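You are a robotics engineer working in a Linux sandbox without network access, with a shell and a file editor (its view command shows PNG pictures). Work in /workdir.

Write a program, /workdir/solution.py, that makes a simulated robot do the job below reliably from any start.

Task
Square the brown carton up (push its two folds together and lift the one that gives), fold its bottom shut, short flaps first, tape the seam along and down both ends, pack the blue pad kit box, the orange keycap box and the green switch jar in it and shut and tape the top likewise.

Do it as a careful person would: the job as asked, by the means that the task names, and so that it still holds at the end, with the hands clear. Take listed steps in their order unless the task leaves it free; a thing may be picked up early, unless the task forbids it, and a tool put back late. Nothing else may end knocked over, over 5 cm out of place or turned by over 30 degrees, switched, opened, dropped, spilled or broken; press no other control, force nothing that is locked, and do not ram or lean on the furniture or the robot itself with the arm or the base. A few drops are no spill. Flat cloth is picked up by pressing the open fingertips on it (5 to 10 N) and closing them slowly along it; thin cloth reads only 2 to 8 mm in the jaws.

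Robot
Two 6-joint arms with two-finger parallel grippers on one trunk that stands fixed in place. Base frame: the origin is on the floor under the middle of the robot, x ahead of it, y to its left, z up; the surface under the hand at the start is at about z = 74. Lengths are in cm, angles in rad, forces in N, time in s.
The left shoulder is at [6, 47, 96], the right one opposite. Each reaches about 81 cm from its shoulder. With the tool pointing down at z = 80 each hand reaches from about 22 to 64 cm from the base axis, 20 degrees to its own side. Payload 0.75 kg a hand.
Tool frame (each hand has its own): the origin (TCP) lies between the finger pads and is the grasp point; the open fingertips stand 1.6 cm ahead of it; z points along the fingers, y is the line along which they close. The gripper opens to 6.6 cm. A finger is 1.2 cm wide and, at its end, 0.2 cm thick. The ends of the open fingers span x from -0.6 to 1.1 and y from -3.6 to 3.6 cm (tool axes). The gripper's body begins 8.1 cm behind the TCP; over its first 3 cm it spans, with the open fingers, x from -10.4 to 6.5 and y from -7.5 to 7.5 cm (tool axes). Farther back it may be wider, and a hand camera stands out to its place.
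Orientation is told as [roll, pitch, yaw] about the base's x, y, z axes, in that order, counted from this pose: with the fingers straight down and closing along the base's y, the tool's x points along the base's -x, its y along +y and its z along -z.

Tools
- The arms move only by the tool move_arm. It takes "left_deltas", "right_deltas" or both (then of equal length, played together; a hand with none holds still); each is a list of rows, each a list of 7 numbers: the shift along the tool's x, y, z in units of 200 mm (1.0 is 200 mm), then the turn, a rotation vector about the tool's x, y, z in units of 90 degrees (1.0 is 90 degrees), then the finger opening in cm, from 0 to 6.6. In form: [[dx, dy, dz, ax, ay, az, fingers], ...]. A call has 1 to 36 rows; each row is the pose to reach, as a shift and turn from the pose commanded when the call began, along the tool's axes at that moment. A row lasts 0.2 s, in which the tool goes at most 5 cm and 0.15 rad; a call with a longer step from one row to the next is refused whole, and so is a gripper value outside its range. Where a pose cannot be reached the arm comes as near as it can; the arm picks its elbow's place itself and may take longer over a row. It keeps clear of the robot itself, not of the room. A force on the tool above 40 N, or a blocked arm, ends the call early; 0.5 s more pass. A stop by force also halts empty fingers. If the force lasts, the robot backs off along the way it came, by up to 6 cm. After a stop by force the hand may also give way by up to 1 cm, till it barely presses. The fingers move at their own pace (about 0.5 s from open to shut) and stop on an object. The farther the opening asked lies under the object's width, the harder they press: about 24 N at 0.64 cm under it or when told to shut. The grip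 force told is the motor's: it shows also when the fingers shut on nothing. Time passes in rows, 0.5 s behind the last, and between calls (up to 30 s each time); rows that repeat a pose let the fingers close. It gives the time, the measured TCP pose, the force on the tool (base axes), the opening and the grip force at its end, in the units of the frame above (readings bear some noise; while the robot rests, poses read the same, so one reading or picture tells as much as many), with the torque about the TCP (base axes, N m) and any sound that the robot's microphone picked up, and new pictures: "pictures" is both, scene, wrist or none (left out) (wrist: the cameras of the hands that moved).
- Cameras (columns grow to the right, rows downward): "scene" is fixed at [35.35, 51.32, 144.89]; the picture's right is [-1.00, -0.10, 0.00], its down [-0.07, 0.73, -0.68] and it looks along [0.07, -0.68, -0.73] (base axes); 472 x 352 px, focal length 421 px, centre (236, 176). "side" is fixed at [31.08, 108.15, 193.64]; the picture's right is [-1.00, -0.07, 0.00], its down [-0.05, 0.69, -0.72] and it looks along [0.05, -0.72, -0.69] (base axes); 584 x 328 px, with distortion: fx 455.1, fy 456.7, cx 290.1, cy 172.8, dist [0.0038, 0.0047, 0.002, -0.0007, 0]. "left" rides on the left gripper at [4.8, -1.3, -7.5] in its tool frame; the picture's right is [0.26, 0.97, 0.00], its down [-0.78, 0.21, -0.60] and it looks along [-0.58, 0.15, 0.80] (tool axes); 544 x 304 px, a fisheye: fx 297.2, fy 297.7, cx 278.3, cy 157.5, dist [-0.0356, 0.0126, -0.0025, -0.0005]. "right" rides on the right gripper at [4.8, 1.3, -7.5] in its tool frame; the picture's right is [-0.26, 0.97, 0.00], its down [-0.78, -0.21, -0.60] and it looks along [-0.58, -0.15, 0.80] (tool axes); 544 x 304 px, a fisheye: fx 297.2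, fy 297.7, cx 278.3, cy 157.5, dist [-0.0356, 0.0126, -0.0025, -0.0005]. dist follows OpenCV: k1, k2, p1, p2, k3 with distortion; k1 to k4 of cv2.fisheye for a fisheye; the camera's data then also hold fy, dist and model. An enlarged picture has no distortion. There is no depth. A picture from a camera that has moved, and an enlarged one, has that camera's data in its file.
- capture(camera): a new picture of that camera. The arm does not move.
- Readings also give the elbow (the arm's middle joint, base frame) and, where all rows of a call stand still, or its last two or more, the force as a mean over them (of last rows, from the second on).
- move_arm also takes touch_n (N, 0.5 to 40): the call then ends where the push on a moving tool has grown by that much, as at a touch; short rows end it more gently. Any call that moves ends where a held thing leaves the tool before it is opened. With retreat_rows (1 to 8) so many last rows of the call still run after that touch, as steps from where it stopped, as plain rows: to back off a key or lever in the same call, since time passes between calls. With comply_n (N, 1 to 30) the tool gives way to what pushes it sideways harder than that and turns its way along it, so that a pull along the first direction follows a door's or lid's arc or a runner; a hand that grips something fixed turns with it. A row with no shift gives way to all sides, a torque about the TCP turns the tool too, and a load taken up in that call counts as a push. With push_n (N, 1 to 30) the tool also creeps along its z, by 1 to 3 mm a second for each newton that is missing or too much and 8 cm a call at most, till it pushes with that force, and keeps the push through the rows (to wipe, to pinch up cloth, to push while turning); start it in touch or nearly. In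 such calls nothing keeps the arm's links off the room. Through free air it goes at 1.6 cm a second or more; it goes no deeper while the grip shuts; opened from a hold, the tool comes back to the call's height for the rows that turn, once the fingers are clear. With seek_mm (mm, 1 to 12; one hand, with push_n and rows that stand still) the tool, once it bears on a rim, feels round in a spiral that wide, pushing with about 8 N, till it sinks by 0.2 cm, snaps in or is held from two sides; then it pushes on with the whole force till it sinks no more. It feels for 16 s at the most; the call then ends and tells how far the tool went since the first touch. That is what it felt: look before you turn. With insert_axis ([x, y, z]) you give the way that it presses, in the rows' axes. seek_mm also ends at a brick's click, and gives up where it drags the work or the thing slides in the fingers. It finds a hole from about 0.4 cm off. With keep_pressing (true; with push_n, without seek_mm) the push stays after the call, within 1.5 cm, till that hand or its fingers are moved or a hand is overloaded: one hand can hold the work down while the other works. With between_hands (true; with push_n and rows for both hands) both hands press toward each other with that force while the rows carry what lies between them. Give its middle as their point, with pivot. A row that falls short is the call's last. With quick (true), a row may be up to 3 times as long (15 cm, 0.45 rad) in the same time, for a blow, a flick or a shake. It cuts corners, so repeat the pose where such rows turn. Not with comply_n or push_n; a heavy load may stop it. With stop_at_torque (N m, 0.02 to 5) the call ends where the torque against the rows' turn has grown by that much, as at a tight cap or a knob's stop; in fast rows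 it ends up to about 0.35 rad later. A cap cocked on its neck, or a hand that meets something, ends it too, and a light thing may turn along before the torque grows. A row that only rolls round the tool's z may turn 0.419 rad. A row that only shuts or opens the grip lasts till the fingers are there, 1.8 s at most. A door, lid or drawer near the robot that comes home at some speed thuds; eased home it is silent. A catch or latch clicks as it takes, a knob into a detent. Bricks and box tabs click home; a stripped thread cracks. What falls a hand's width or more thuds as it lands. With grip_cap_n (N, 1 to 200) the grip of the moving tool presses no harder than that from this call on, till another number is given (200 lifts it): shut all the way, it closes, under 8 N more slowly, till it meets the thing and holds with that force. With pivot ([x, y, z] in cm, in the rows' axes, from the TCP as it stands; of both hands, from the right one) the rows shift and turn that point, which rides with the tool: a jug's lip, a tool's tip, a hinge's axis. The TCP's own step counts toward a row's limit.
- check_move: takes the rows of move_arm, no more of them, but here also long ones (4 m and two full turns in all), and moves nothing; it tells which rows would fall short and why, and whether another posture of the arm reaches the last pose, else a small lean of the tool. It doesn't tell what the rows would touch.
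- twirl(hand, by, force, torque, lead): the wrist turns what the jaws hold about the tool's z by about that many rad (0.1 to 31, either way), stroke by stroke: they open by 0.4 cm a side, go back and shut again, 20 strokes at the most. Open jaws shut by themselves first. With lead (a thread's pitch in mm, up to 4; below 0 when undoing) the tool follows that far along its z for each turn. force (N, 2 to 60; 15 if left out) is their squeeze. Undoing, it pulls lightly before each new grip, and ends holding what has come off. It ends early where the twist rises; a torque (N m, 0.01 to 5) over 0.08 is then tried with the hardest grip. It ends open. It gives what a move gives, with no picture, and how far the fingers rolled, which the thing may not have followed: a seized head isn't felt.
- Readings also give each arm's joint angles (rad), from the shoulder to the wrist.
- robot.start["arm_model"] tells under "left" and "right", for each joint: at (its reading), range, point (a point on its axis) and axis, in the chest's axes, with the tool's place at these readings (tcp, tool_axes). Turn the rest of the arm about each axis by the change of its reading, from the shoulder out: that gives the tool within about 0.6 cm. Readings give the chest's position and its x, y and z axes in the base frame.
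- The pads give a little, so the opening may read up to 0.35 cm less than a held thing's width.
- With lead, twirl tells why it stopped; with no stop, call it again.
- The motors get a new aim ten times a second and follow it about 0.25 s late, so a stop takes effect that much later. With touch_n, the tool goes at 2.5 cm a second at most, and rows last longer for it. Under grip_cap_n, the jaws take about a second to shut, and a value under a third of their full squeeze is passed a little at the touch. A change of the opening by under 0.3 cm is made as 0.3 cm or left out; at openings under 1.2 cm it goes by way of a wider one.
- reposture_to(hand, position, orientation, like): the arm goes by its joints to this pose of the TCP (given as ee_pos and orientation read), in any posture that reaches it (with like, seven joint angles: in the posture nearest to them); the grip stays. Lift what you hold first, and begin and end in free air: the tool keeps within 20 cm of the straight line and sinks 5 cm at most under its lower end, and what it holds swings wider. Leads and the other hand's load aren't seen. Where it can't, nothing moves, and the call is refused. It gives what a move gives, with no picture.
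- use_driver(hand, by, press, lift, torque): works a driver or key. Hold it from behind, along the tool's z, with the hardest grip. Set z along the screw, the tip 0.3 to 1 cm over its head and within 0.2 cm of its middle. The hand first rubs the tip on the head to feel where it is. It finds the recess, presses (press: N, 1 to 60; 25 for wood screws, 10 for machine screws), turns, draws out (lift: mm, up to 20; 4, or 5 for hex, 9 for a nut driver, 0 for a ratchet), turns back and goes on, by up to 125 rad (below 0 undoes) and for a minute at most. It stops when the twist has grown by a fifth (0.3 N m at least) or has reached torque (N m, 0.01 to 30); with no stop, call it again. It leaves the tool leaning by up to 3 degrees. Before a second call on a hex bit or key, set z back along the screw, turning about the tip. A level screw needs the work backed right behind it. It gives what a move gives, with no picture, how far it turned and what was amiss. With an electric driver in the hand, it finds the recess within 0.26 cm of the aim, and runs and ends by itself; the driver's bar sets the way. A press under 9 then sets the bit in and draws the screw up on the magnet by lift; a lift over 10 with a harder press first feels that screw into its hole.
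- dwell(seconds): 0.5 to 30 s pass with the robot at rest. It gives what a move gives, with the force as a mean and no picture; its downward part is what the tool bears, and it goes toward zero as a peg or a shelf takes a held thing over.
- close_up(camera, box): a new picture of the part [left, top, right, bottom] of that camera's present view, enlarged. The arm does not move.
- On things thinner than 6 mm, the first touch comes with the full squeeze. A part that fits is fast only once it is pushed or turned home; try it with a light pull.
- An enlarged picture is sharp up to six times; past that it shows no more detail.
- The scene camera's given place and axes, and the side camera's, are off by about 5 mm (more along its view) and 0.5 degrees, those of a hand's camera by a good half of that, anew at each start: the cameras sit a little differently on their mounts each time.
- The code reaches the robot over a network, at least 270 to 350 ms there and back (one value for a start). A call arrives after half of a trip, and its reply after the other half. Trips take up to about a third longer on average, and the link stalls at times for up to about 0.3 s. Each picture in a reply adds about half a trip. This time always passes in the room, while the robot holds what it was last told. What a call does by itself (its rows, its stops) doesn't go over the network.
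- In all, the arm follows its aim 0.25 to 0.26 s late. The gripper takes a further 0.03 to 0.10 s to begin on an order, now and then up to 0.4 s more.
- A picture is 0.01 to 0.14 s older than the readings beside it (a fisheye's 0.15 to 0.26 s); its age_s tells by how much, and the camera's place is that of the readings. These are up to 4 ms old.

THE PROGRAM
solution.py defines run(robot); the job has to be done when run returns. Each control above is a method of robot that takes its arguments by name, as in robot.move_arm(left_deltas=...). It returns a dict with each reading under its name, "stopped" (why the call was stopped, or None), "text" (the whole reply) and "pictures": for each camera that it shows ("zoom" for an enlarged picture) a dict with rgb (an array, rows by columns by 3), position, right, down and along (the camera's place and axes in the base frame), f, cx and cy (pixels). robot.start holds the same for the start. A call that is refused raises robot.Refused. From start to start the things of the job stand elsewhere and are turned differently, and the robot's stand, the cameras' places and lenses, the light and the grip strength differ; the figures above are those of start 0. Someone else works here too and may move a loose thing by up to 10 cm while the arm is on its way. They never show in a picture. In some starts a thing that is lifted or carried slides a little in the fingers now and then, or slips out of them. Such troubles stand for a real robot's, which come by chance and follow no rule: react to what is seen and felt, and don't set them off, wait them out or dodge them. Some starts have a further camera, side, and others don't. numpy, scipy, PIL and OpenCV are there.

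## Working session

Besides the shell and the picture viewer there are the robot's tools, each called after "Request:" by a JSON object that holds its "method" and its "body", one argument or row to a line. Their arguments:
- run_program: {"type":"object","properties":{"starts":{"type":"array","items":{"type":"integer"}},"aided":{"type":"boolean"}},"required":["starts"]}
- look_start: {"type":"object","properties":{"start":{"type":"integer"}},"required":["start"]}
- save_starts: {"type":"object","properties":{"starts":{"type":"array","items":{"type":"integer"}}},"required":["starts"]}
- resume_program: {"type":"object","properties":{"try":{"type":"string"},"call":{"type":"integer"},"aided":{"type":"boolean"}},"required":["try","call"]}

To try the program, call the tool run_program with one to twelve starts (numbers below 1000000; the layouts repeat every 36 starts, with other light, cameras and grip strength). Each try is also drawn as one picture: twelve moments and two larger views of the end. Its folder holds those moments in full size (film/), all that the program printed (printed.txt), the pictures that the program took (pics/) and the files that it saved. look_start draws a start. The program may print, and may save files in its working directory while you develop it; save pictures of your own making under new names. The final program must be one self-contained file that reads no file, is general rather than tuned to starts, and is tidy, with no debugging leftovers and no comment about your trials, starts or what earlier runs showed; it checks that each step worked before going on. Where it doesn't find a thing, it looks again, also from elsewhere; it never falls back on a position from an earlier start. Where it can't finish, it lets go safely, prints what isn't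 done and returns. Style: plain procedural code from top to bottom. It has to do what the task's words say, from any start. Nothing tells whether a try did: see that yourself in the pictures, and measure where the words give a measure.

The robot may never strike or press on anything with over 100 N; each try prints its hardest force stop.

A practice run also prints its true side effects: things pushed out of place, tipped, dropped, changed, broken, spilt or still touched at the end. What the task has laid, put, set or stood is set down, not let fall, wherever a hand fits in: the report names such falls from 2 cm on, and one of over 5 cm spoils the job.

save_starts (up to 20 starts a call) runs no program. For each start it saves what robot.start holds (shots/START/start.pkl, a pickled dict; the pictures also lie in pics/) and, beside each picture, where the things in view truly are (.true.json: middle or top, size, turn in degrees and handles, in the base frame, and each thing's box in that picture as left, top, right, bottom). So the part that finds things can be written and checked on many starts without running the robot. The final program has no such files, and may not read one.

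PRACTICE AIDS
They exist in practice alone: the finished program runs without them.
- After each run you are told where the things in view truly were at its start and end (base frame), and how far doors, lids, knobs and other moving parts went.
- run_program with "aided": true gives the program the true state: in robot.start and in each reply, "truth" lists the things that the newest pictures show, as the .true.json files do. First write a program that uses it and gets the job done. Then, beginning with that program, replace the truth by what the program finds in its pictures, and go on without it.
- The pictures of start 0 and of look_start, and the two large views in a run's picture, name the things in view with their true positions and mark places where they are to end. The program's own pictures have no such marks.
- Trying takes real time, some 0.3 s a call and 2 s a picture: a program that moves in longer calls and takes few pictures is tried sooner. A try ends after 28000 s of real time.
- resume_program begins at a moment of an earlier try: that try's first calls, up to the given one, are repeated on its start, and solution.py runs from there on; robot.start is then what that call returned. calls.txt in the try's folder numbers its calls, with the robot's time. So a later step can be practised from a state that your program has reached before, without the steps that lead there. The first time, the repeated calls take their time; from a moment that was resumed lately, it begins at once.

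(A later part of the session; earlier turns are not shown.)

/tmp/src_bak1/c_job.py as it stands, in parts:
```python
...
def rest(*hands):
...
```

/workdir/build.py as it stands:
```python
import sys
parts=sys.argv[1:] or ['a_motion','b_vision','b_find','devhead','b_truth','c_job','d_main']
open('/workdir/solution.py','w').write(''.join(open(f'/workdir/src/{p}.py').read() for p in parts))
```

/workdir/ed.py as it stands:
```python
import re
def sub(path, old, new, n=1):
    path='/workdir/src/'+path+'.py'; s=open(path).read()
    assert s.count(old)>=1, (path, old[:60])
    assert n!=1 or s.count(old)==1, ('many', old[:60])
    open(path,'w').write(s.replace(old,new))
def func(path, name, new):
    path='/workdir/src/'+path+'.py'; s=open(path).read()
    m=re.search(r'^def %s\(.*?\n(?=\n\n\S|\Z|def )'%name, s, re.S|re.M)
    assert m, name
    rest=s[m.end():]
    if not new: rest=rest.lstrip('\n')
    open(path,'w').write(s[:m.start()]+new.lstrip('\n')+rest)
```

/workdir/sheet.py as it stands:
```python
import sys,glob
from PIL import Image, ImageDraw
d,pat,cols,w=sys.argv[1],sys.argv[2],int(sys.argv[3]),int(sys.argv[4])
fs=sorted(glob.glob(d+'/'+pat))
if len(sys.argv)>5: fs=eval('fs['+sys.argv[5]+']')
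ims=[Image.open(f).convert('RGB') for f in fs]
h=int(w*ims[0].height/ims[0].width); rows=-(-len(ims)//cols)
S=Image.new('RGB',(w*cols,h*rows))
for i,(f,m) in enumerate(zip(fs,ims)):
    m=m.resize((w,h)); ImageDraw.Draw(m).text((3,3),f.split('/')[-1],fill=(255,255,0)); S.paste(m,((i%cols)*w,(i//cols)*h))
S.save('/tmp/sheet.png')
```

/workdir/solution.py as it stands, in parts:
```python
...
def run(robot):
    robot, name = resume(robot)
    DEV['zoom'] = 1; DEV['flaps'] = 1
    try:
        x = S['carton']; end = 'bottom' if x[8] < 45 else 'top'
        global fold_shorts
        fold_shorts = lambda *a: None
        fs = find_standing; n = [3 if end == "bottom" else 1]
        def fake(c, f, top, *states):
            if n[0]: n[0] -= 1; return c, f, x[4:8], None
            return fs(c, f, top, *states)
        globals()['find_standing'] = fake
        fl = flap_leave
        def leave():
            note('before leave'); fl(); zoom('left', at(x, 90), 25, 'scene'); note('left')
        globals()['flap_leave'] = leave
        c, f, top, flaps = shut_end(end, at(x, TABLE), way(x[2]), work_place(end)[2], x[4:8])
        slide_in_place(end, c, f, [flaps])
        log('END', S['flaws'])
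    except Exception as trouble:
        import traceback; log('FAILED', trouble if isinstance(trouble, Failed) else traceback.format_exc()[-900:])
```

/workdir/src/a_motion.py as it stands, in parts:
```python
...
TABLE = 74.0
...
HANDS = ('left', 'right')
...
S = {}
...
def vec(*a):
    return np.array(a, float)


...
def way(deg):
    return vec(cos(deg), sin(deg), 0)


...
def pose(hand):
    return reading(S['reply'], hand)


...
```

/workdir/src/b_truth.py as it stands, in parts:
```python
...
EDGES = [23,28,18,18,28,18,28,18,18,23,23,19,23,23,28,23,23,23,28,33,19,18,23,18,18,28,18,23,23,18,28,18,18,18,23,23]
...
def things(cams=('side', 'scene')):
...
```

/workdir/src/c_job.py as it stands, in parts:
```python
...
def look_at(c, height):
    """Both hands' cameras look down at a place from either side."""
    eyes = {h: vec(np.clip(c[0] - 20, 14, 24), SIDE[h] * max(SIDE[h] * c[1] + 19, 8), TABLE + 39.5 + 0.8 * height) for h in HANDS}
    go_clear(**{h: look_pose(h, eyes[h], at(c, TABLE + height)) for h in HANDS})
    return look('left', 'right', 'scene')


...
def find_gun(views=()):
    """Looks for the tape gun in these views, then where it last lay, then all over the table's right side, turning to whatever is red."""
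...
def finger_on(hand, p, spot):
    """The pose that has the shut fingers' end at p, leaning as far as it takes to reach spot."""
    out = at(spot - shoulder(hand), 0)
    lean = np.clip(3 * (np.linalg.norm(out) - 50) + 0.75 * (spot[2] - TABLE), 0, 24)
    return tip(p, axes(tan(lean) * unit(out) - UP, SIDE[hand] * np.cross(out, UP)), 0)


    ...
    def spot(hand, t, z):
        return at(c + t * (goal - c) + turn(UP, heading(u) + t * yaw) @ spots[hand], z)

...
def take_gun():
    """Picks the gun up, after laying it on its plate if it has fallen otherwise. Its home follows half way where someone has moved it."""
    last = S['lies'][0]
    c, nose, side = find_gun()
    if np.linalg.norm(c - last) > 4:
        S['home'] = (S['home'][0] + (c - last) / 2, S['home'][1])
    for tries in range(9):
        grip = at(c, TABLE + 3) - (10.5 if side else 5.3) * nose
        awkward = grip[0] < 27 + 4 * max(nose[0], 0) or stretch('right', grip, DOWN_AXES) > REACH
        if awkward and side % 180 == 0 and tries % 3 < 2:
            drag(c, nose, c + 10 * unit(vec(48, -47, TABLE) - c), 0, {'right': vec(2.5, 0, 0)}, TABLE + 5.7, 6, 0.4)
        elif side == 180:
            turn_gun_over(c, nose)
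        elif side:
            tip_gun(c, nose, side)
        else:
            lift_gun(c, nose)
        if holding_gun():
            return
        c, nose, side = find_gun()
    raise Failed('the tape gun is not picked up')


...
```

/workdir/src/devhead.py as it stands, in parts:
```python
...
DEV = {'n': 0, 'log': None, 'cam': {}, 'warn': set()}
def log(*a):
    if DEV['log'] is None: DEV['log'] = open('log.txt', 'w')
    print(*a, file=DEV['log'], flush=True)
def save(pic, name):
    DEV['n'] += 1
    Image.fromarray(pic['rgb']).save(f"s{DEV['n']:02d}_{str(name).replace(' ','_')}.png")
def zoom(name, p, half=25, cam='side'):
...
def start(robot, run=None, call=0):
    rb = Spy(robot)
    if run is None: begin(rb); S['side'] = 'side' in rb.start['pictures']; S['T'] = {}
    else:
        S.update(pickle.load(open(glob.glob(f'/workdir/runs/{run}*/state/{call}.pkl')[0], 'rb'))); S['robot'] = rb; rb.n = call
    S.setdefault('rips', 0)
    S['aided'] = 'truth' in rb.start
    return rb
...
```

View /tmp/sheet.png

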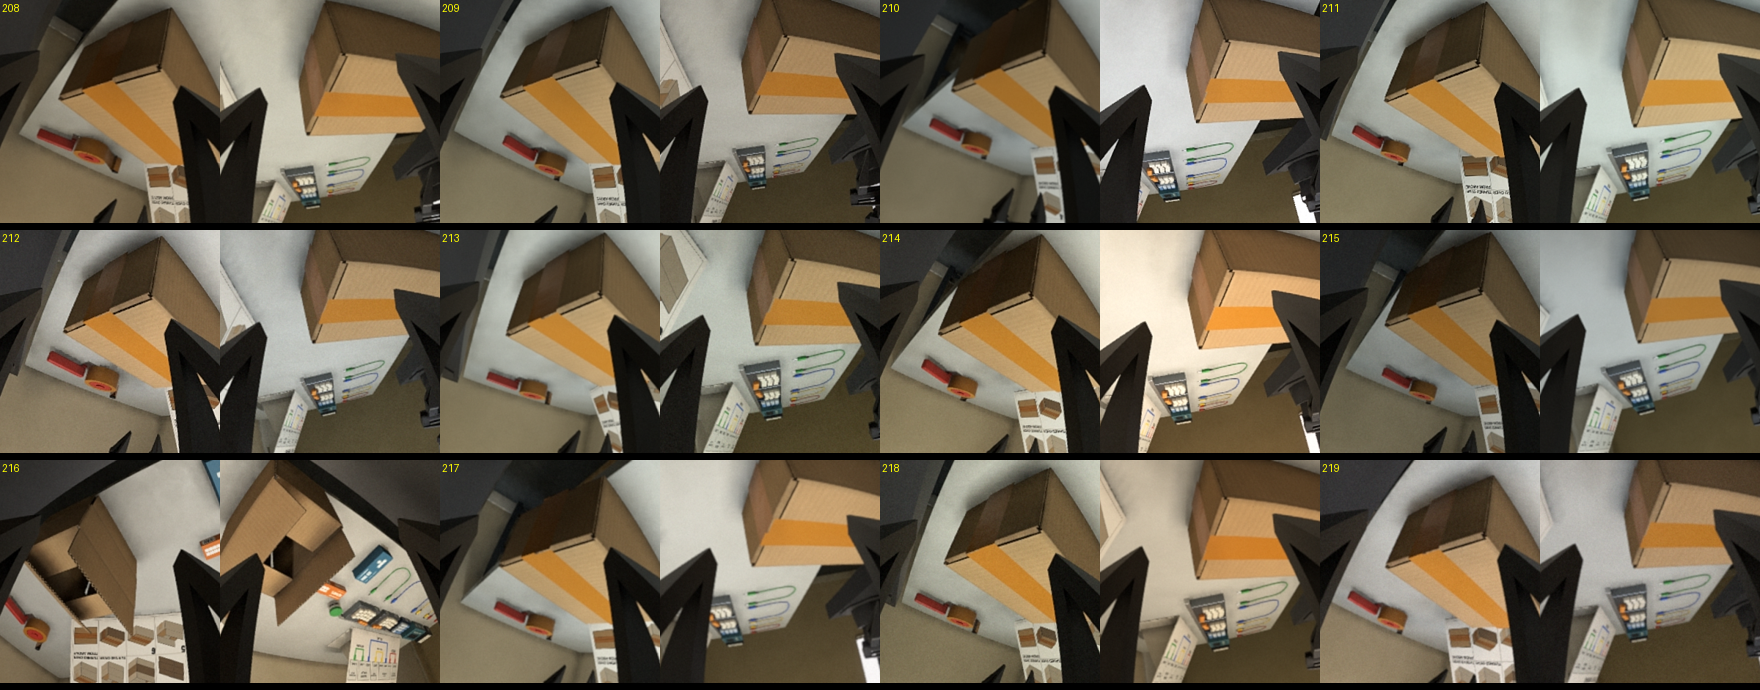

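```bash
cd /workdir; cat runs/089_start197/printed.txt; tail -42 runs/089_start197/calls.txt | awk '{printf "%s:%s ", $1, substr($4,1,3)}'; echo; python3 - <<'EOF'
from PIL import Image, ImageDraw
import glob
d='runs/089_start197'
fs=sorted(glob.glob(d+'/pics/*.png'),key=lambda f:int(f.split('/')[-1].split('_')[0]))[-7:]+sorted(glob.glob(d+'/film/*.png'))[-1:]
W=Image.new('RGB',(4*440,2*260))
for i,f in enumerate(fs):
    a=Image.open(f); a.thumbnail((440,260)); W.paste(a,((i%4)*440,(i//4)*260)); ImageDraw.Draw(W).text(((i%4)*440+2,(i//4)*260+2),f.split('/')[-1],fill='yellow')
W.save('/tmp/sheet.png')
EOF
```

```text
Not done: the tape gun is not picked up, and the steps after that are not done
542:mov 543:mov 544:mov 545:mov 546:mov 547:mov 548:mov 549:rep 550:cap 551:mov 552:mov 553:mov 554:mov 555:mov 556:mov 557:mov 558:mov 559:mov 560:mov 561:mov 562:mov 563:mov 564:mov 565:mov 566:rep 567:cap 568:mov 569:mov 570:cap 571:mov 572:cap 573:mov 574:mov 575:mov 576:mov 577:mov 578:rep 579:cap 580:mov 581:mov 582:rep 583:rep 
```

View /tmp/sheet.png

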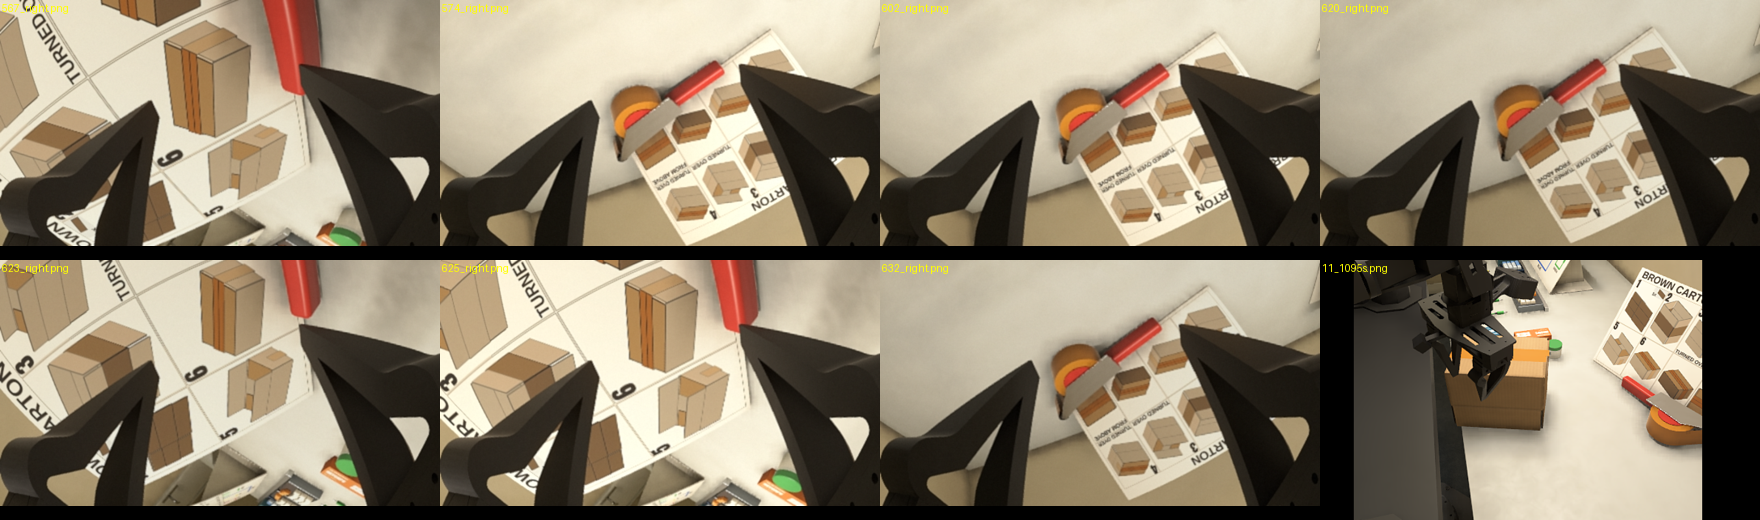

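```bash
cd /workdir; grep -n "def lying_gun" -B1 -A16 src/b_vision.py; grep -n "def spot_gun" -A14 src/b_find.py;  grep -n "def see_gun" -A22 src/b_find.py; cat > src/t_x.py <<'EOF'


def run(robot):
    robot.start['pictures'] = {h: robot.capture(camera=h)['pictures'][h] for h in HANDS + ('side',)}
    start(robot)
    DEV['zoom'] = 1
    try:
        look_at(vec(36, -6, TABLE), 10)
        rest('left')
        S['edge'] = EDGES[int(os.getcwd().split('start')[-1]) % 36]
        S['home'] = (vec(46, -48, TABLE), way(-10)); S['lies'] = (vec(60, -20, TABLE), way(0), 0)
        find_gun()
        _st = st
        def st2(name='', hands=HANDS):
            _st(name, hands); zoom(name, pose('right')[0], 20); log('   true', {k: v for k, v in things().get('red tape gun', {}).items() if k in ('centre', 'yaw', 'handles')}, things().get('leaflet', {}).get('centre'))
        globals()['st'] = st2
        take_gun()
        log('END', S['flaws'])
    except Exception as trouble:
        import traceback; log('FAILED', trouble if isinstance(trouble, Failed) else traceback.format_exc()[-900:])
EOF
sed -i 's/for tries in range(9):/for tries in range(DEV.get("tries", 9)):/' src/c_job.py; sed -i "s/    DEV\['zoom'\] = 1/    DEV['zoom'] = 1; DEV['tries'] = 2/" src/t_x.py; python3 build.py a_motion b_vision b_find devhead b_truth c_job t_x; sed -i 's/for tries in range(DEV.get("tries", 9)):/for tries in range(9):/' src/c_job.py
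```

```text
216:def spot_gun(view):
217-    """The gun's place, its direction and the side that it lies on."""
218-    guesses, fits = [np.r_[p[:2], yaw] for p in red_patches(view) for yaw in range(-180, 180, 10)], []
219-    for side in (0, 180, 90, -90):
220-        if guesses and all(found[0] < 195 for found in fits):
221-            fits += filter(None, [see_gun(view, guesses, 9, side)])
222-    return max(fits, key=lambda found: found[0])[1:] if fits else None
223-
224-
225-def bare_table(views):
226-    """A map, two cells to the cm, of where some view shows nothing but the table's top for a cm around."""
227-    cells = np.stack(np.meshgrid(np.arange(200) / 2, np.arange(300) / 2 - 75, TABLE, indexing='ij'), -1)[:, :, 0]
228-    bare = np.zeros((200, 300), np.uint8)
229-    for view in map(calibrated, views):
230-        rough = cv2.morphologyEx(view['light'], cv2.MORPH_GRADIENT, np.ones((3, 3)))
196:def see_gun(view, guesses, search, side=0, close=False):
197-    """The best fit of the gun that lies on this side, from close by of its handle alone: its merit, place, direction and side; None if it is poor."""
198-    def model(x):
199-        return [lying_gun(x, side)[k] for k in ([5] if close else [5, 2, 4])]
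200-
201-    x, share, errors = locate([view], model, ['red'] if close else ['gun'] * 3, guesses, vec(20, 20, 20), search, 2)
202-    if side == 180 and not close:
203-        x, share, errors = locate([view], lambda x: model(x)[:1], ['red'], [x + (0, 0, yaw) for yaw in (-10, 0, 10)], vec(20, 20, 20), 4)
204-    view, parts = corrected(view, errors[0]), lying_gun(x, side)
205-    (area, full), roll = filled([view], parts[5:], 'red'), np.prod(filled([view], parts[2:3], 'gun'))
206-    shown = cover(view, model(x) + parts[1:2] * (side != 180)) > cover(view, parts[3:4]) * (side == 180)
207-    merit = np.sum((2 * view['gun'] - 1) * view['clear'] * shown) * grain(view, parts) ** 2 + edginess(view, parts, ['any'] * 5 + ['red'])
208-    log('     gun', side, x, round(share, 2), round(area), round(full, 2), round(roll), round(merit)) if DEV.get('v') else None  #dev
209-    return (merit, at(x, TABLE), way(x[2]), side) if share > 0.4 and full > 0.58 and area > 12 and (close or roll > 7) else None
210-
211-
212-def red_patches(view):
213-    return [at(p, TABLE) for p in patches(view, 'red', TABLE + 4, 9, 130) if p[1] < 0]
214-
215-
216-def spot_gun(view):
217-    """The gun's place, its direction and the side that it lies on."""
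218-    guesses, fits = [np.r_[p[:2], yaw] for p in red_patches(view) for yaw in range(-180, 180, 10)], []
```

Request:
{"method": "resume_program", "body": {
  "try": "089_start197",
  "call": 550,
  "aided": true
}}

```text
start 197: the program ran to its end; ended at 1163 s after 106 calls; force stops 0; side effects: none; picture: runs/104_start197/film.png
truly, at the start (base frame, cm): brown carton middle [42.3, -9.0, 74.2], turned -90.0 degrees; blue pad kit box middle [33.9, 12.7, 75.9], turned 105.0 degrees; brown carton inside top [37.8, -9.0, 81.8], turned -90.0 degrees; orange keycap box middle [46.3, 13.1, 75.3], turned 72.0 degrees; green switch jar middle [55.3, 14.0, 76.2], turned -90.0 degrees; brown carton back bottom flap middle [33.4, -24.0, 75.1], turned to 0.0 degrees (shut 90.0, open 0.0); brown carton front bottom flap middle [33.4, -9.0, 74.2], turned to 0.0 degrees (shut 90.0, open 0.0); brown carton left bottom flap middle [33.8, -5.5, 74.8], turned to 0.0 degrees (shut 90.0, open 0.0); brown carton right bottom flap middle [33.8, -27.5, 74.4], turned to -0.0 degrees (shut 90.0, open 0.0); brown carton back wall middle [42.3, -24.0, 75.1], turned to 178.0 degrees (shut 90.0, open 0.0); brown carton left wall middle [42.3, -5.5, 74.8], turned to 2.0 degrees (shut 90.0, open 0.0); brown carton right wall middle [42.3, -27.5, 74.4], turned to 2.0 degrees (shut 90.0, open 0.0); brown carton back top flap middle [51.2, -24.0, 75.1], turned to 0.0 degrees (shut 90.0, open 0.0); brown carton front top flap middle [51.2, -9.0, 74.2], turned to 0.0 degrees (shut 90.0, open 0.0); brown carton left top flap middle [50.8, -5.5, 74.8], turned to 0.0 degrees (shut 90.0, open 0.0); green plug middle [43.4, 43.5, 74.5], turned -90.0 degrees
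truly, at the end (base frame, cm): brown carton middle [37.7, 1.7, 86.6], turned 162.0 degrees; blue pad kit box middle [35.0, 26.7, 75.9], turned -178.0 degrees; brown carton inside top [35.4, -5.6, 91.1], turned 162.0 degrees; orange keycap box middle [50.8, 23.9, 75.3], turned 180.0 degrees; green switch jar middle [55.3, 14.0, 76.2], turned -90.0 degrees; brown carton left bottom flap middle [42.2, -7.6, 91.3], turned to 90.0 degrees (shut 90.0, open 0.0); brown carton back bottom flap middle [33.6, -9.1, 91.7], turned to 90.3 degrees (shut 90.0, open 0.0); brown carton left wall middle [45.8, -9.0, 86.6], turned to 87.4 degrees (shut 90.0, open 0.0); brown carton front bottom flap middle [36.6, -2.0, 91.7], turned to 90.3 degrees (shut 90.0, open 0.0); brown carton back wall middle [32.5, -12.8, 86.6], turned to 92.6 degrees (shut 90.0, open 0.0); brown carton right bottom flap middle [28.0, -3.5, 91.3], turned to 90.0 degrees (shut 90.0, open 0.0); brown carton left top flap middle [45.8, -9.0, 78.2], turned to -0.0 degrees (shut 90.0, open 0.0); brown carton back top flap middle [32.5, -12.7, 77.8], turned to 1.3 degrees (shut 90.0, open 0.0); brown carton right wall middle [24.4, -2.2, 86.6], turned to 87.4 degrees (shut 90.0, open 0.0); brown carton front top flap middle [37.7, 1.6, 77.8], turned to 1.1 degrees (shut 90.0, open 0.0); brown carton right top flap middle [24.4, -2.1, 78.2], turned to -0.0 degrees (shut 90.0, open 0.0)
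truly, parts that move: brown carton back bottom flap turns from 90 (shut) to 0 (open) degrees: 0 at the start, -2.8 to 90.3 on the way, 90.3 at the end; brown carton front bottom flap turns from 90 (shut) to 0 (open) degrees: 0 at the start, -3.3 to 90.3 on the way, 90.3 at the end; brown carton left bottom flap turns from 90 (shut) to 0 (open) degrees: 0 at the start, 0 to 148.3 on the way, 90 at the end; brown carton right bottom flap turns from 90 (shut) to 0 (open) degrees: -0 at the start, -0.1 to 151.8 on the way, 90 at the end; brown carton back wall turns from 90 (shut) to 0 (open) degrees: 178 at the start, 45.7 to 178 on the way, 92.6 at the end; brown carton left wall turns from 90 (shut) to 0 (open) degrees: 2 at the start, 2 to 134.3 on the way, 87.4 at the end; brown carton right wall turns from 90 (shut) to 0 (open) degrees: 2 at the start, 2 to 134.3 on the way, 87.4 at the end; brown carton back top flap turns from 90 (shut) to 0 (open) degrees: 0 at the start, -5.1 to 1.7 on the way, 1.3 at the end
```

```bash
cd /workdir; cut -c1-250 runs/104_start197/log.txt; python3 sheet.py runs/104_start197 's*.png' 2 600
```

```text
  LIMIT 0 left ['far'] [41.3  5.7 99.9] [0.86, 0.76, 0.6, -0.0, 1.78, 0.86] 59.4
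  #3 gun (array([ 73.5, -20.2]), -67, 180) None
  #4 gun (array([ 73.3, -20.1]), -68, 180) None
  LIMIT 38 right ['far'] [ 73.8 -23.   85.7] [0.34, 1.15, 0.46, 0.0, 0.88, 1.56] 60.0
  LIMIT 38 right [1, 'far'] [ 73.8 -23.   85. ] [0.34, 1.28, 0.21, 0.0, 1.06, 1.56] 61.0
  TEXT 39 right hand out of reach, approached as far as the arm can: row 4 (row 4: joint 2 at its end (1 is at the shoulder); short by 0.9 cm and 0.07 rad)
  LIMIT 39 right [1, 'far'] [ 73.8 -22.9  86.3] [0.34, 1.24, 0.25, 0.0, 1.02, 1.56] 60.6
  LIMIT 40 right [1, 'far'] [ 73.8 -22.9  85.8] [0.34, 1.23, 0.3, 0.0, 0.99, 1.56] 60.5
  press r p=[ 73.8 -22.9  85.9] err=[0.  0.  0.1] F=[-9. -4.  2.] o=0.0 g=25.0
   true {'centre': [73.9, -19.8, 76.7], 'yaw': -71.0, 'handles': [[72.6, -10.4, 76.1]]} [83.5, -7.4, 87.3]
  LIMIT 47 right [1, 'far'] [ 73.2 -23.6  85.9] [0.33, 1.26, 0.21, 0.01, 1.12, 1.56] 61.0
  LIMIT 47 right ['far'] [ 70.4 -26.7  86. ] [0.3, 1.09, 0.49, 0.02, 1.14, 1.52] 59.9
  TEXT 48 right hand out of reach, approached as far as the arm can: row 1 (row 1: joint 2 at its end (1 is at the shoulder); short by 0.5 cm and 0.035 rad)
  LIMIT 48 right [1, 'far'] [ 73.2 -23.2  84.7] [0.34, 1.24, 0.3, 0.0, 1.02, 1.56] 60.5
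  dragged r p=[ 73.2 -23.2  84.7] err=[0. 0. 0.] F=[ 9.  4. -3.] o=0.0 g=25.3
   true {'centre': [74.1, -19.7, 76.7], 'yaw': -71.0, 'handles': [[72.7, -10.3, 76.1]]} [83.5, -7.3, 87.3]
  LIMIT 53 right [1, 'far'] [ 73.2 -23.2  84.7] [0.34, 1.24, 0.3, 0.0, 1.02, 1.56] 60.5
  LIMIT 54 right [1, 'far'] [ 73.2 -23.2  84.4] [0.34, 1.24, 0.31, 0.0, 1.02, 1.56] 60.5
  LIMIT 54 right ['far'] [ 73.2 -23.2  87.1] [0.34, 1.07, 0.57, 0.0, 0.85, 1.56] 59.5
  #5 gun (array([ 74.7, -19.7]), -67, 180) None
  LIMIT 67 right [1, 'far'] [ 75.2 -22.6  85.7] [0.34, 1.2, 0.39, 0.0, 0.83, 1.56] 60.3
  TEXT 68 right hand out of reach, approached as far as the arm can: row 3 (row 3: joint 2 at its end (1 is at the shoulder); short by 0.6 cm and 0.052 rad)
  LIMIT 68 right [1, 'far'] [ 75.1 -22.8  85.3] [0.34, 1.22, 0.35, -0.0, 0.86, 1.56] 60.4
  LIMIT 69 right [1, 'far'] [ 75.1 -22.8  84.8] [0.34, 1.22, 0.37, -0.0, 0.84, 1.56] 60.4
  LIMIT 70 right [1, 'far'] [ 75.1 -22.8  84.6] [0.34, 1.22, 0.37, -0.0, 0.83, 1.56] 60.3
  LIMIT 71 right [1, 'far'] [ 75.1 -22.8  84.3] [0.34, 1.23, 0.38, -0.0, 0.83, 1.56] 60.3
  LIMIT 72 right [1, 'far'] [ 75.1 -22.8  84.1] [0.34, 1.23, 0.38, -0.0, 0.82, 1.56] 60.3
  LIMIT 73 right [1, 'far'] [ 75.1 -22.8  83.8] [0.34, 1.23, 0.39, -0.0, 0.81, 1.56] 60.3
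  LIMIT 74 right [1, 'far'] [ 75.1 -22.8  83.6] [0.34, 1.23, 0.39, -0.0, 0.81, 1.56] 60.3
  LIMIT 75 right [1, 'far'] [ 75.1 -22.8  83.3] [0.34, 1.23, 0.4, -0.0, 0.8, 1.56] 60.3
  LIMIT 76 right [1, 'far'] [ 75.1 -22.8  83.1] [0.34, 1.24, 0.4, -0.0, 0.8, 1.56] 60.3
  LIMIT 77 right [1, 'far'] [ 75.1 -22.8  82.8] [0.34, 1.24, 0.4, -0.0, 0.79, 1.56] 60.3
  LIMIT 78 right [1, 'far'] [ 75.1 -22.8  82.6] [0.34, 1.24, 0.41, -0.0, 0.79, 1.56] 60.2
  LIMIT 79 right [1, 'far'] [ 75.1 -22.8  82.3] [0.34, 1.24, 0.41, -0.0, 0.78, 1.56] 60.2
  LIMIT 80 right [1, 'far'] [ 75.1 -22.8  82.1] [0.34, 1.25, 0.41, -0.0, 0.77, 1.56] 60.2
  LIMIT 81 right [1, 'far'] [ 75.1 -22.8  81.8] [0.34, 1.25, 0.41, -0.0, 0.77, 1.56] 60.2
  press r p=[ 74.9 -22.9  81.5] err=[-0.2 -0.2 -0.3] F=[-5. -1.  2.] o=0.0 g=25.2
   true {'centre': [74.5, -19.4, 76.7], 'yaw': -71.0, 'handles': [[73.1, -10.0, 76.1]]} [83.9, -6.9, 87.3]
  LIMIT 87 right [1, 'far'] [ 74.5 -23.3  81.9] [0.33, 1.33, 0.21, 0.0, 0.99, 1.56] 61.1
  LIMIT 87 right ['far'] [ 70.5 -27.4  82.1] [0.29, 1.11, 0.58, 0.03, 1.03, 1.51] 59.5
  TEXT 88 right hand out of reach, approached as far as the arm can: row 1 (row 1: joint 2 at its end (1 is at the shoulder); short by 1.0 cm and 0.087 rad)
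  LIMIT 88 right [1, 'far'] [ 74.9 -23.   81.4] [0.34, 1.24, 0.44, 0.0, 0.77, 1.56] 60.1
  dragged r p=[ 74.9 -23.   81.4] err=[0. 0. 0.] F=[-5. -2.  3.] o=0.0 g=24.9
   true {'centre': [74.6, -19.3, 76.7], 'yaw': -71.0, 'handles': [[73.2, -10.0, 76.1]]} [83.9, -6.8, 87.3]
  LIMIT 93 right [1, 'far'] [ 74.9 -23.   81.4] [0.34, 1.24, 0.44, 0.0, 0.77, 1.56] 60.1
  LIMIT 94 right [1, 'far'] [ 74.9 -23.   81.3] [0.34, 1.24, 0.44, 0.0, 0.77, 1.56] 60.1
  LIMIT 94 right ['far'] [ 74.9 -23.   84. ] [0.34, 1.13, 0.6, 0.0, 0.65, 1.56] 59.3
  #6 gun (array([ 75.2, -19.4]), -66, 180) None
FAILED the tape gun is not picked up
```

View /tmp/sheet.png

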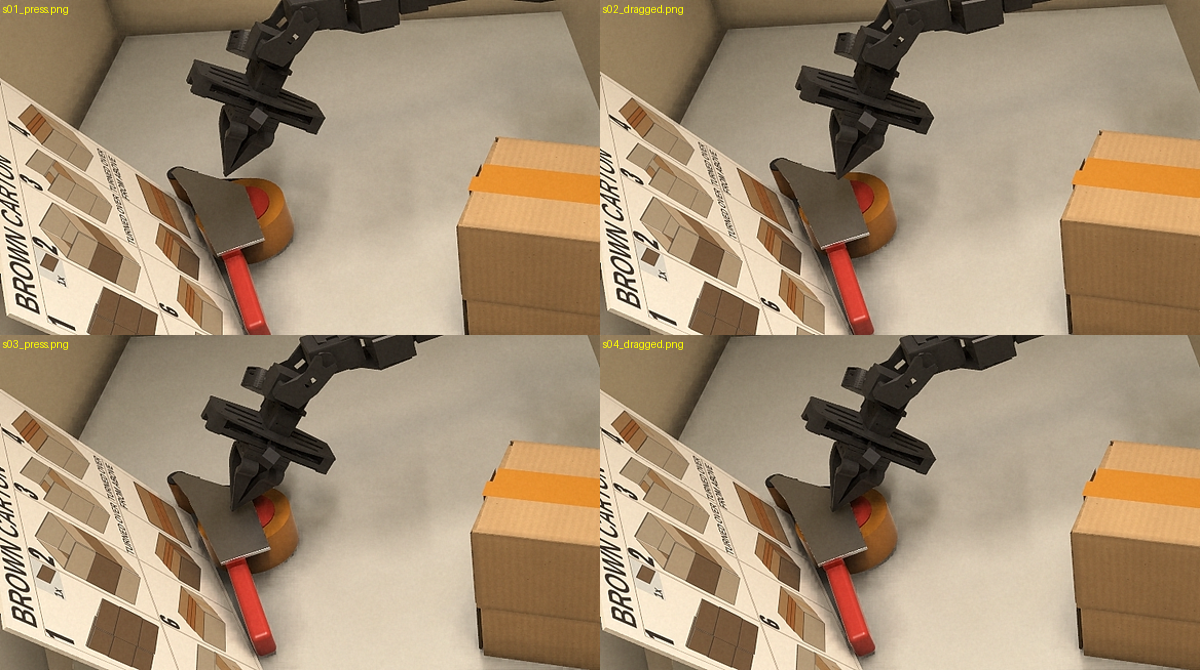

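```bash
cd /workdir; python3 - <<'EOF'
from PIL import Image, ImageDraw
import glob
d='runs/089_start197'
fs=sorted(glob.glob(d+'/pics/*.png'),key=lambda f:int(f.split('/')[-1].split('_')[0]))
print([f.split('/')[-1][:-4] for f in fs[-40:]])
print(sorted(glob.glob(d+'/film/*.png')))
fs=[f for f in fs[-30:-6] if 'right' in f][-12:]+sorted(glob.glob(d+'/film/*.png'))[-5:-1]
W=Image.new('RGB',(4*400,4*230))
for i,f in enumerate(fs):
    a=Image.open(f); a.thumbnail((400,230)); W.paste(a,((i%4)*400,(i//4)*230)); ImageDraw.Draw(W).text(((i%4)*400+2,(i//4)*230+2),f.split('/')[-1],fill='blue')
W.save('/tmp/sheet.png')
EOF
```

```text
['325_scene', '353_left', '354_right', '355_scene', '375_left', '376_right', '377_scene', '399_left', '400_right', '401_scene', '406_right', '409_right', '412_right', '426_left', '434_left', '436_left', '443_left', '456_right', '460_right', '464_right', '468_right', '473_right', '477_right', '480_right', '483_right', '502_right', '515_right', '518_right', '520_right', '527_right', '544_right', '562_right', '565_right', '567_right', '574_right', '602_right', '620_right', '623_right', '625_right', '632_right']
['runs/089_start197/film/00_0s.png', 'runs/089_start197/film/01_49s.png', 'runs/089_start197/film/02_98s.png', 'runs/089_start197/film/03_150s.png', 'runs/089_start197/film/04_220s.png', 'runs/089_start197/film/05_318s.png', 'runs/089_start197/film/06_423s.png', 'runs/089_start197/film/07_535s.png', 'runs/089_start197/film/08_616s.png', 'runs/089_start197/film/09_730s.png', 'runs/089_start197/film/10_902s.png', 'runs/089_start197/film/11_1095s.png']
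```

View /tmp/sheet.png

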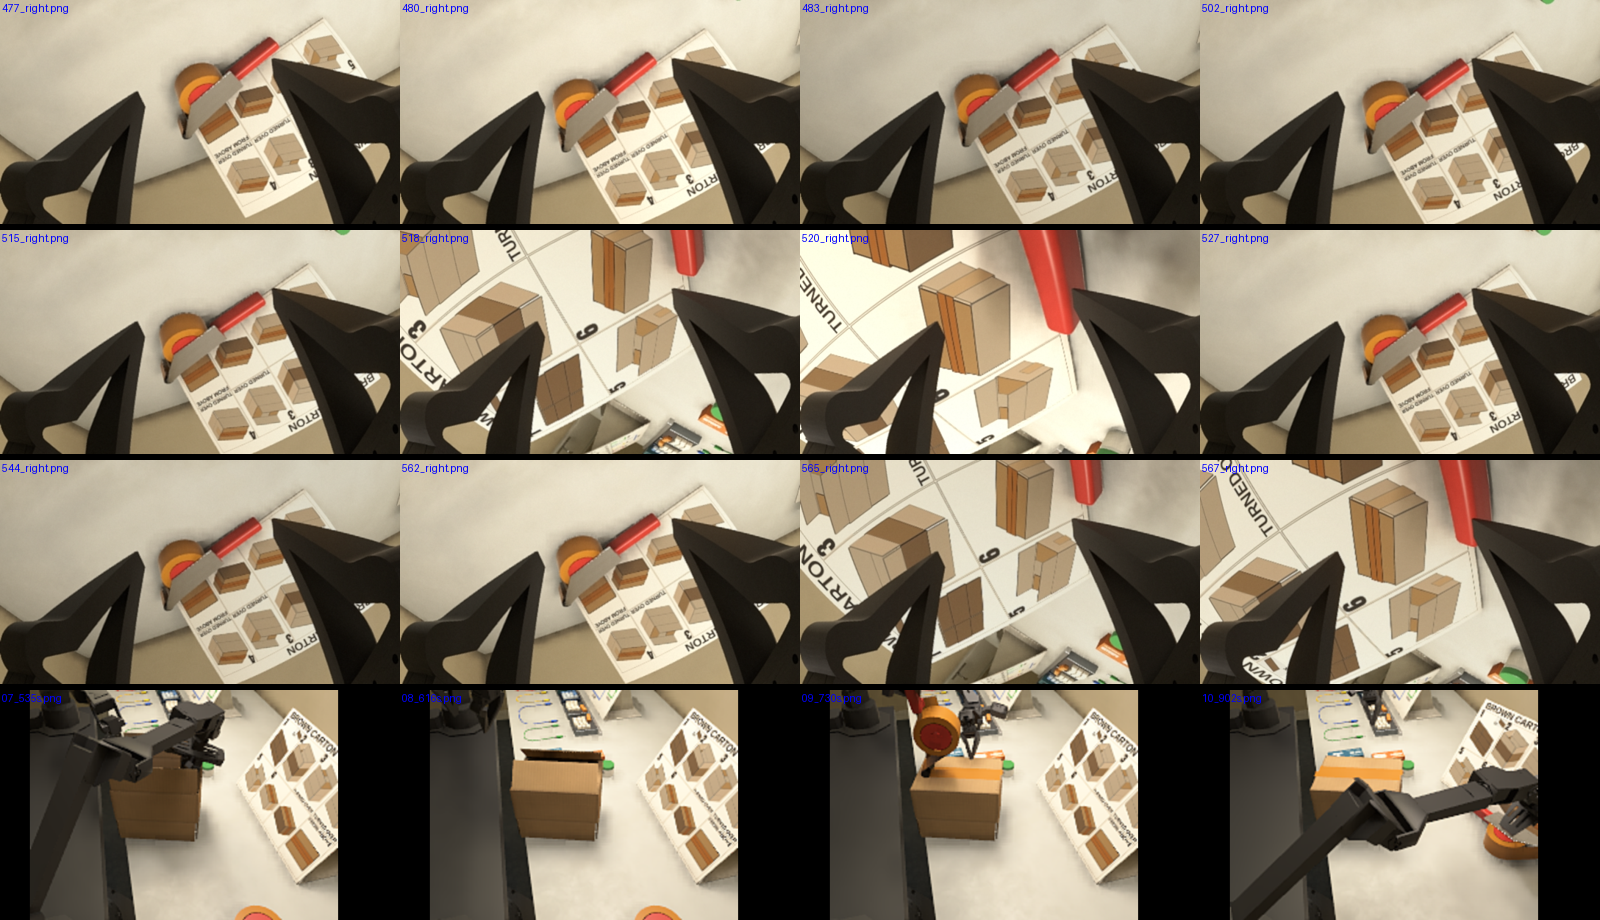

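```bash
cd /workdir; for f in runs/0[789]*/log.txt; do if grep -q "resumed" $f; then continue; fi; awk -v n=${f:5:12} '/^== /{m=$2; c=$4} /gun up/{up=1} /gun off home/{up=0} /STOPPED.*right hand.*left the tool/ && up {printf "%s after %s(+%d) ", n, m, $2-c; w=1} w && /#[0-9]+ gun/{sub(/.*gun \(array\(/,""); printf "%s ", $0; w=0; e=1} /^END/ && e{print substr($0,1,60); e=0} END{if(e||w) print ""}' $f; done | cut -c1-220; ls -d runs/0[789]* | wc -l
```

```text
074_start146 after taped(+5) [ 39. , -56.9]), -9) err [ 6.5 -8. ] 9 END ['the tape gun is not found, and the steps after that ar
074_start147 after closed(+59) [ 40.5, -57.5]), -25) err [-0.2  1.1] 1 END ["the top's near end is not wholly taped"]
074_start150 after taped(+4) [ 48.7, -42.3]), -10) err [14.5 -9.2] -18 END ['the tape gun is not found, and the steps after that ar
074_start153 after longs(+54) [ 45.5, -53.7]), -15) err [0.1 0.5] 1 END []
083_start177 after taped(+3) 
086_start184 after taped(+5) [ 54.9, -63.2]), 7, 0) err [-0.5 -0.2] 1 tilt 0 086_start184 after taped(+5) [ 56.8, -61. ]), -13, 0) err [-0.1 -0.4] 0 tilt 0 END []
086_start185 after ready(+49) [ 47.3, -55.8]), -23, 0) err [ 1.  -0.2] 0 tilt 0 END []
090_start206 after taped(+2) [ 53.3, -25.6]), 143, 0) err [-0.1 -0.4] 1 tilt 0 END []
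099_start215 after taped(+3) [ 56.8, -44.5]), 143, -90) None END []
099_start217 after taped(+5) [ 48.3, -57.6]), 16, 0) None END []
115
```

```bash
cd /workdir; sed -n 395,445p runs/089_start197/calls.txt | awk '{printf "%s:%s ", $1, substr($4,1,3)}'; cat > /tmp/e4.py <<'EOF'
from ed import *
sub('c_job', """    lean = np.clip(3 * (np.linalg.norm(out) - 50) + 0.75 * (spot[2] - TABLE), 0, 24)
""", """    far, height = np.linalg.norm(out), spot[2] - TABLE
    lean = max(np.clip(3 * (far - 50) + 0.75 * height, 0, 24), min(3 * (far - 56.5), 10 * height))
""")
EOF
PYTHONPATH=. python3 /tmp/e4.py; sed -i "s/; DEV\['tries'\] = 2//; s/        take_gun()/        take_gun(); return_gun()/" src/t_x.py; python3 build.py a_motion b_vision b_find devhead b_truth c_job t_x
```

```text
395:mov 396:mov 397:mov 398:cap 399:mov 400:mov 401:mov 402:mov 403:mov 404:mov 405:mov 406:mov 407:mov 408:mov 409:rep 410:cap 411:mov 412:mov 413:rep 414:cap 415:mov 416:mov 417:rep 418:cap 419:mov 420:mov 421:rep 422:cap 423:mov 424:mov 425:rep 426:cap 427:mov 428:mov 429:rep 430:cap 431:mov 432:rep 433:cap 434:mov 435:rep 436:cap 437:mov 438:mov 439:mov 440:mov 441:mov 442:mov 443:mov 444:mov 445:mov 
```

Request:
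{"method": "resume_program", "body": {
  "try": "089_start197",
  "call": 436,
  "aided": true
}}

```text
start 197: the program ran to its end; ended at 1335 s after 388 calls; force stops 0; side effects: none; picture: runs/105_start197/film.png
truly, at the start (base frame, cm): brown carton middle [42.3, -9.0, 74.2], turned -90.0 degrees; blue pad kit box middle [33.9, 12.7, 75.9], turned 105.0 degrees; brown carton inside top [37.8, -9.0, 81.8], turned -90.0 degrees; orange keycap box middle [46.3, 13.1, 75.3], turned 72.0 degrees; green switch jar middle [55.3, 14.0, 76.2], turned -90.0 degrees; brown carton back bottom flap middle [33.4, -24.0, 75.1], turned to 0.0 degrees (shut 90.0, open 0.0); brown carton front bottom flap middle [33.4, -9.0, 74.2], turned to 0.0 degrees (shut 90.0, open 0.0); brown carton left bottom flap middle [33.8, -5.5, 74.8], turned to 0.0 degrees (shut 90.0, open 0.0); brown carton right bottom flap middle [33.8, -27.5, 74.4], turned to -0.0 degrees (shut 90.0, open 0.0); brown carton back wall middle [42.3, -24.0, 75.1], turned to 178.0 degrees (shut 90.0, open 0.0); brown carton left wall middle [42.3, -5.5, 74.8], turned to 2.0 degrees (shut 90.0, open 0.0); brown carton right wall middle [42.3, -27.5, 74.4], turned to 2.0 degrees (shut 90.0, open 0.0); brown carton back top flap middle [51.2, -24.0, 75.1], turned to 0.0 degrees (shut 90.0, open 0.0); brown carton front top flap middle [51.2, -9.0, 74.2], turned to 0.0 degrees (shut 90.0, open 0.0); brown carton left top flap middle [50.8, -5.5, 74.8], turned to 0.0 degrees (shut 90.0, open 0.0); green plug middle [43.4, 43.5, 74.5], turned -90.0 degrees
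truly, at the end (base frame, cm): brown carton middle [37.7, 1.7, 86.6], turned 162.0 degrees; blue pad kit box middle [35.0, 26.7, 75.9], turned -178.0 degrees; brown carton inside top [35.4, -5.6, 91.1], turned 162.0 degrees; orange keycap box middle [50.8, 23.9, 75.3], turned 180.0 degrees; green switch jar middle [55.3, 14.0, 76.2], turned -90.0 degrees; red tape gun middle [39.4, -47.2, 76.9], turned -4.0 degrees; brown carton front bottom flap middle [36.6, -2.0, 91.7], turned to 90.3 degrees (shut 90.0, open 0.0); brown carton right bottom flap middle [28.0, -3.5, 91.3], turned to 90.0 degrees (shut 90.0, open 0.0); brown carton right wall middle [24.4, -2.2, 86.6], turned to 87.4 degrees (shut 90.0, open 0.0); brown carton back wall middle [32.5, -12.8, 86.6], turned to 92.6 degrees (shut 90.0, open 0.0); brown carton back bottom flap middle [33.6, -9.1, 91.7], turned to 90.3 degrees (shut 90.0, open 0.0); brown carton front top flap middle [37.7, 1.6, 77.8], turned to 1.1 degrees (shut 90.0, open 0.0); green cable middle [33.8, 48.5, 74.3]; green plug middle [43.4, 43.5, 74.5], turned -90.0 degrees; brown carton left bottom flap middle [42.2, -7.6, 91.3], turned to 90.0 degrees (shut 90.0, open 0.0); brown carton back top flap middle [32.5, -12.7, 77.8], turned to 1.3 degrees (shut 90.0, open 0.0)
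truly, parts that move: brown carton back bottom flap turns from 90 (shut) to 0 (open) degrees: 0 at the start, -2.8 to 90.3 on the way, 90.3 at the end; brown carton front bottom flap turns from 90 (shut) to 0 (open) degrees: 0 at the start, -3.3 to 90.3 on the way, 90.3 at the end; brown carton left bottom flap turns from 90 (shut) to 0 (open) degrees: 0 at the start, 0 to 148.3 on the way, 90 at the end; brown carton right bottom flap turns from 90 (shut) to 0 (open) degrees: -0 at the start, -0.1 to 151.8 on the way, 90 at the end; brown carton back wall turns from 90 (shut) to 0 (open) degrees: 178 at the start, 45.7 to 178 on the way, 92.6 at the end; brown carton left wall turns from 90 (shut) to 0 (open) degrees: 2 at the start, 2 to 134.3 on the way, 87.4 at the end; brown carton right wall turns from 90 (shut) to 0 (open) degrees: 2 at the start, 2 to 134.3 on the way, 87.4 at the end; brown carton back top flap turns from 90 (shut) to 0 (open) degrees: 0 at the start, -5.1 to 1.7 on the way, 1.3 at the end
```

```bash
cd /workdir; grep -v LIMIT runs/105_start197/log.txt | cut -c1-200; python3 sheet.py runs/105_start197 's*.png' 4 400
```

```text
  #3 gun (array([ 71.3, -22. ]), -67, 180) None
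  #4 gun (array([ 71.4, -21.7]), -69, 180) None
  press r p=[ 71.7 -25.   83.6] err=[ 0.2 -0.2  1.1] F=[2. 1. 2.] o=0.0 g=25.0
   true {'centre': [71.2, -21.5, 76.7], 'yaw': -75.0, 'handles': [[70.4, -12.0, 76.1]]} [81.5, -9.6, 87.3]
  dragged r p=[ 64.8 -32.2  82.8] err=[ 0.1 -0.   0.3] F=[11.  4. -5.] o=0.0 g=25.1
   true {'centre': [71.3, -21.4, 76.7], 'yaw': -75.0, 'handles': [[70.5, -12.0, 76.1]]} [81.6, -9.5, 87.3]
  #5 gun (array([ 71.5, -21.4]), -70, 180) None
  press r p=[ 71.9 -24.7  81. ] err=[ 0.4 -0.3  0.5] F=[-5. -2.  5.] o=0.0 g=24.7
   true {'centre': [71.8, -21.2, 76.8], 'yaw': -74.0, 'handles': [[70.9, -11.7, 76.3]]} [81.9, -9.2, 87.3]
  dragged r p=[ 65.2 -31.3  80.9] err=[0.4 0.5 0.4] F=[10.  4. -2.] o=0.0 g=25.1
   true {'centre': [68.2, -27.1, 76.9], 'yaw': -98.0, 'handles': [[71.2, -18.1, 76.9]]} [81.9, -9.2, 87.3]
  #7 gun (array([ 71.9, -26.3]), -97, 180) err [3.8 0.9] 1 tilt 180
  TEXT 103 right hand out of reach, approached as far as the arm can: row 1 (row 1: the arm is stretched; short by 2.2 cm and 0.0 rad)
  #8 gun None [68.1, -27.2, 76.9]
  #9 gun (array([ 72. , -26.5]), -97, 180) err [3.9 0.7] 1 tilt 180
  press r p=[ 71.  -29.5  80.9] err=[0.1 0.1 0.6] F=[-4. -1.  4.] o=0.0 g=25.4
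   true {'centre': [68.2, -27.2, 76.9], 'yaw': -98.0, 'handles': [[71.2, -18.2, 76.7]]} [81.9, -9.2, 87.3]
  dragged r p=[ 63.6 -35.8  80.7] err=[0.2 0.4 0.3] F=[10.  3. -2.] o=0.0 g=25.4
   true {'centre': [63.9, -31.2, 76.8], 'yaw': -137.0, 'handles': [[71.9, -26.1, 76.5]]} [82.0, -9.2, 87.3]
  #11 gun (array([ 68.2, -30.3]), -137, 180) err [4.  1.2] 1 tilt 176
  press r p=[ 66.2 -32.7  80.8] err=[ 0.3 -0.2  0.6] F=[-6. -2.  7.] o=0.0 g=24.8
   true {'centre': [64.6, -31.8, 76.7], 'yaw': -137.0, 'handles': [[72.6, -26.7, 76.1]]} [82.3, -9.1, 87.3]
  dragged r p=[ 58.8 -38.5  80.8] err=[0.7 0.4 0.6] F=[11.  4.  1.] o=0.0 g=25.1
   true {'centre': [57.4, -37.2, 76.7], 'yaw': -154.0, 'handles': [[66.6, -34.6, 76.1]]} [82.3, -9.1, 87.3]
  #13 gun (array([ 60.6, -37.8]), -155, 180) err [3.1 0.2] 2 tilt 176
  #14 gun None [57.7, -38.4, 76.8]
  #19 gun (array([ 63.8, -39.1]), -158, 180) err [4.9 0.6] 2 tilt 175
  press r p=[ 61.3 -40.8  80.9] err=[ 0.4 -0.3  0.6] F=[-1. -0.  6.] o=0.0 g=25.2
   true {'centre': [59.4, -40.1, 76.7], 'yaw': -161.0, 'handles': [[68.8, -38.7, 76.1]]} [82.3, -9.1, 87.3]
  dragged r p=[ 52.7 -44.9  80.9] err=[0.7 0.1 0.6] F=[10.  3.  0.] o=0.0 g=25.0
   true {'centre': [51.1, -43.4, 76.7], 'yaw': 180.0, 'handles': [[60.5, -45.2, 76.1]]} None
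  #21 gun (array([ 54.7, -45.4]), 178, 180) err [ 3.8 -1. ] 1 tilt 175
  press r p=[ 52.7 -45.7  81.1] err=[0.5 0.  1. ] F=[-1. -0. 14.] o=0.0 g=22.1
   true {'centre': [51.2, -45.0, 76.7], 'yaw': 176.0, 'handles': [[60.4, -47.5, 76.1]]} None
  dragged r p=[ 43.6 -48.   81.1] err=[ 1.2 -0.   1. ] F=[10.  0.  4.] o=0.0 g=22.4
   true {'centre': [42.2, -47.3, 76.7], 'yaw': 174.0, 'handles': [[51.3, -50.0, 76.1]]} None
  #23 gun (array([ 41.3, -48.3]), 174, 180) err [-0.1 -1. ] 1 tilt 176
  #24 gun (array([ 41. , -47.8]), 175, 180) err [-0.4 -0.5] 2 tilt 176
  #25 gun (array([ 41.2, -47.5]), 175, 180) err [-0.2 -0.2] 2 tilt 176
  hanging r p=[ 54.9 -48.1 103.4] err=[-0.  -0.1 -0.6] F=[-16.  -0. -10.] o=2.18 g=31.4
   true {'centre': [53.8, -45.9, 91.7], 'yaw': 134.0, 'handles': [[54.2, -48.0, 101.0]]} None
  on nose r p=[ 55.  -48.  101.2] err=[0.1 0.  0.3] F=[11.  0. 10.] o=2.18 g=31.4
   true {'centre': [54.0, -45.9, 89.5], 'yaw': 124.0, 'handles': [[54.2, -47.9, 98.8]]} None
  laid r p=[ 30.3 -48.   76.9] err=[-0.1 -0.   0. ] F=[-7.  0.  8.] o=2.24 g=7.7
   true {'centre': [39.7, -47.2, 77.1], 'yaw': -5.0, 'handles': [[30.2, -48.2, 76.6]]} None
  #26 gun (array([ 39.3, -47.6]), -4, 0) err [-0.1 -0.4] 0 tilt 0
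FAILED the tape gun is not picked up
```

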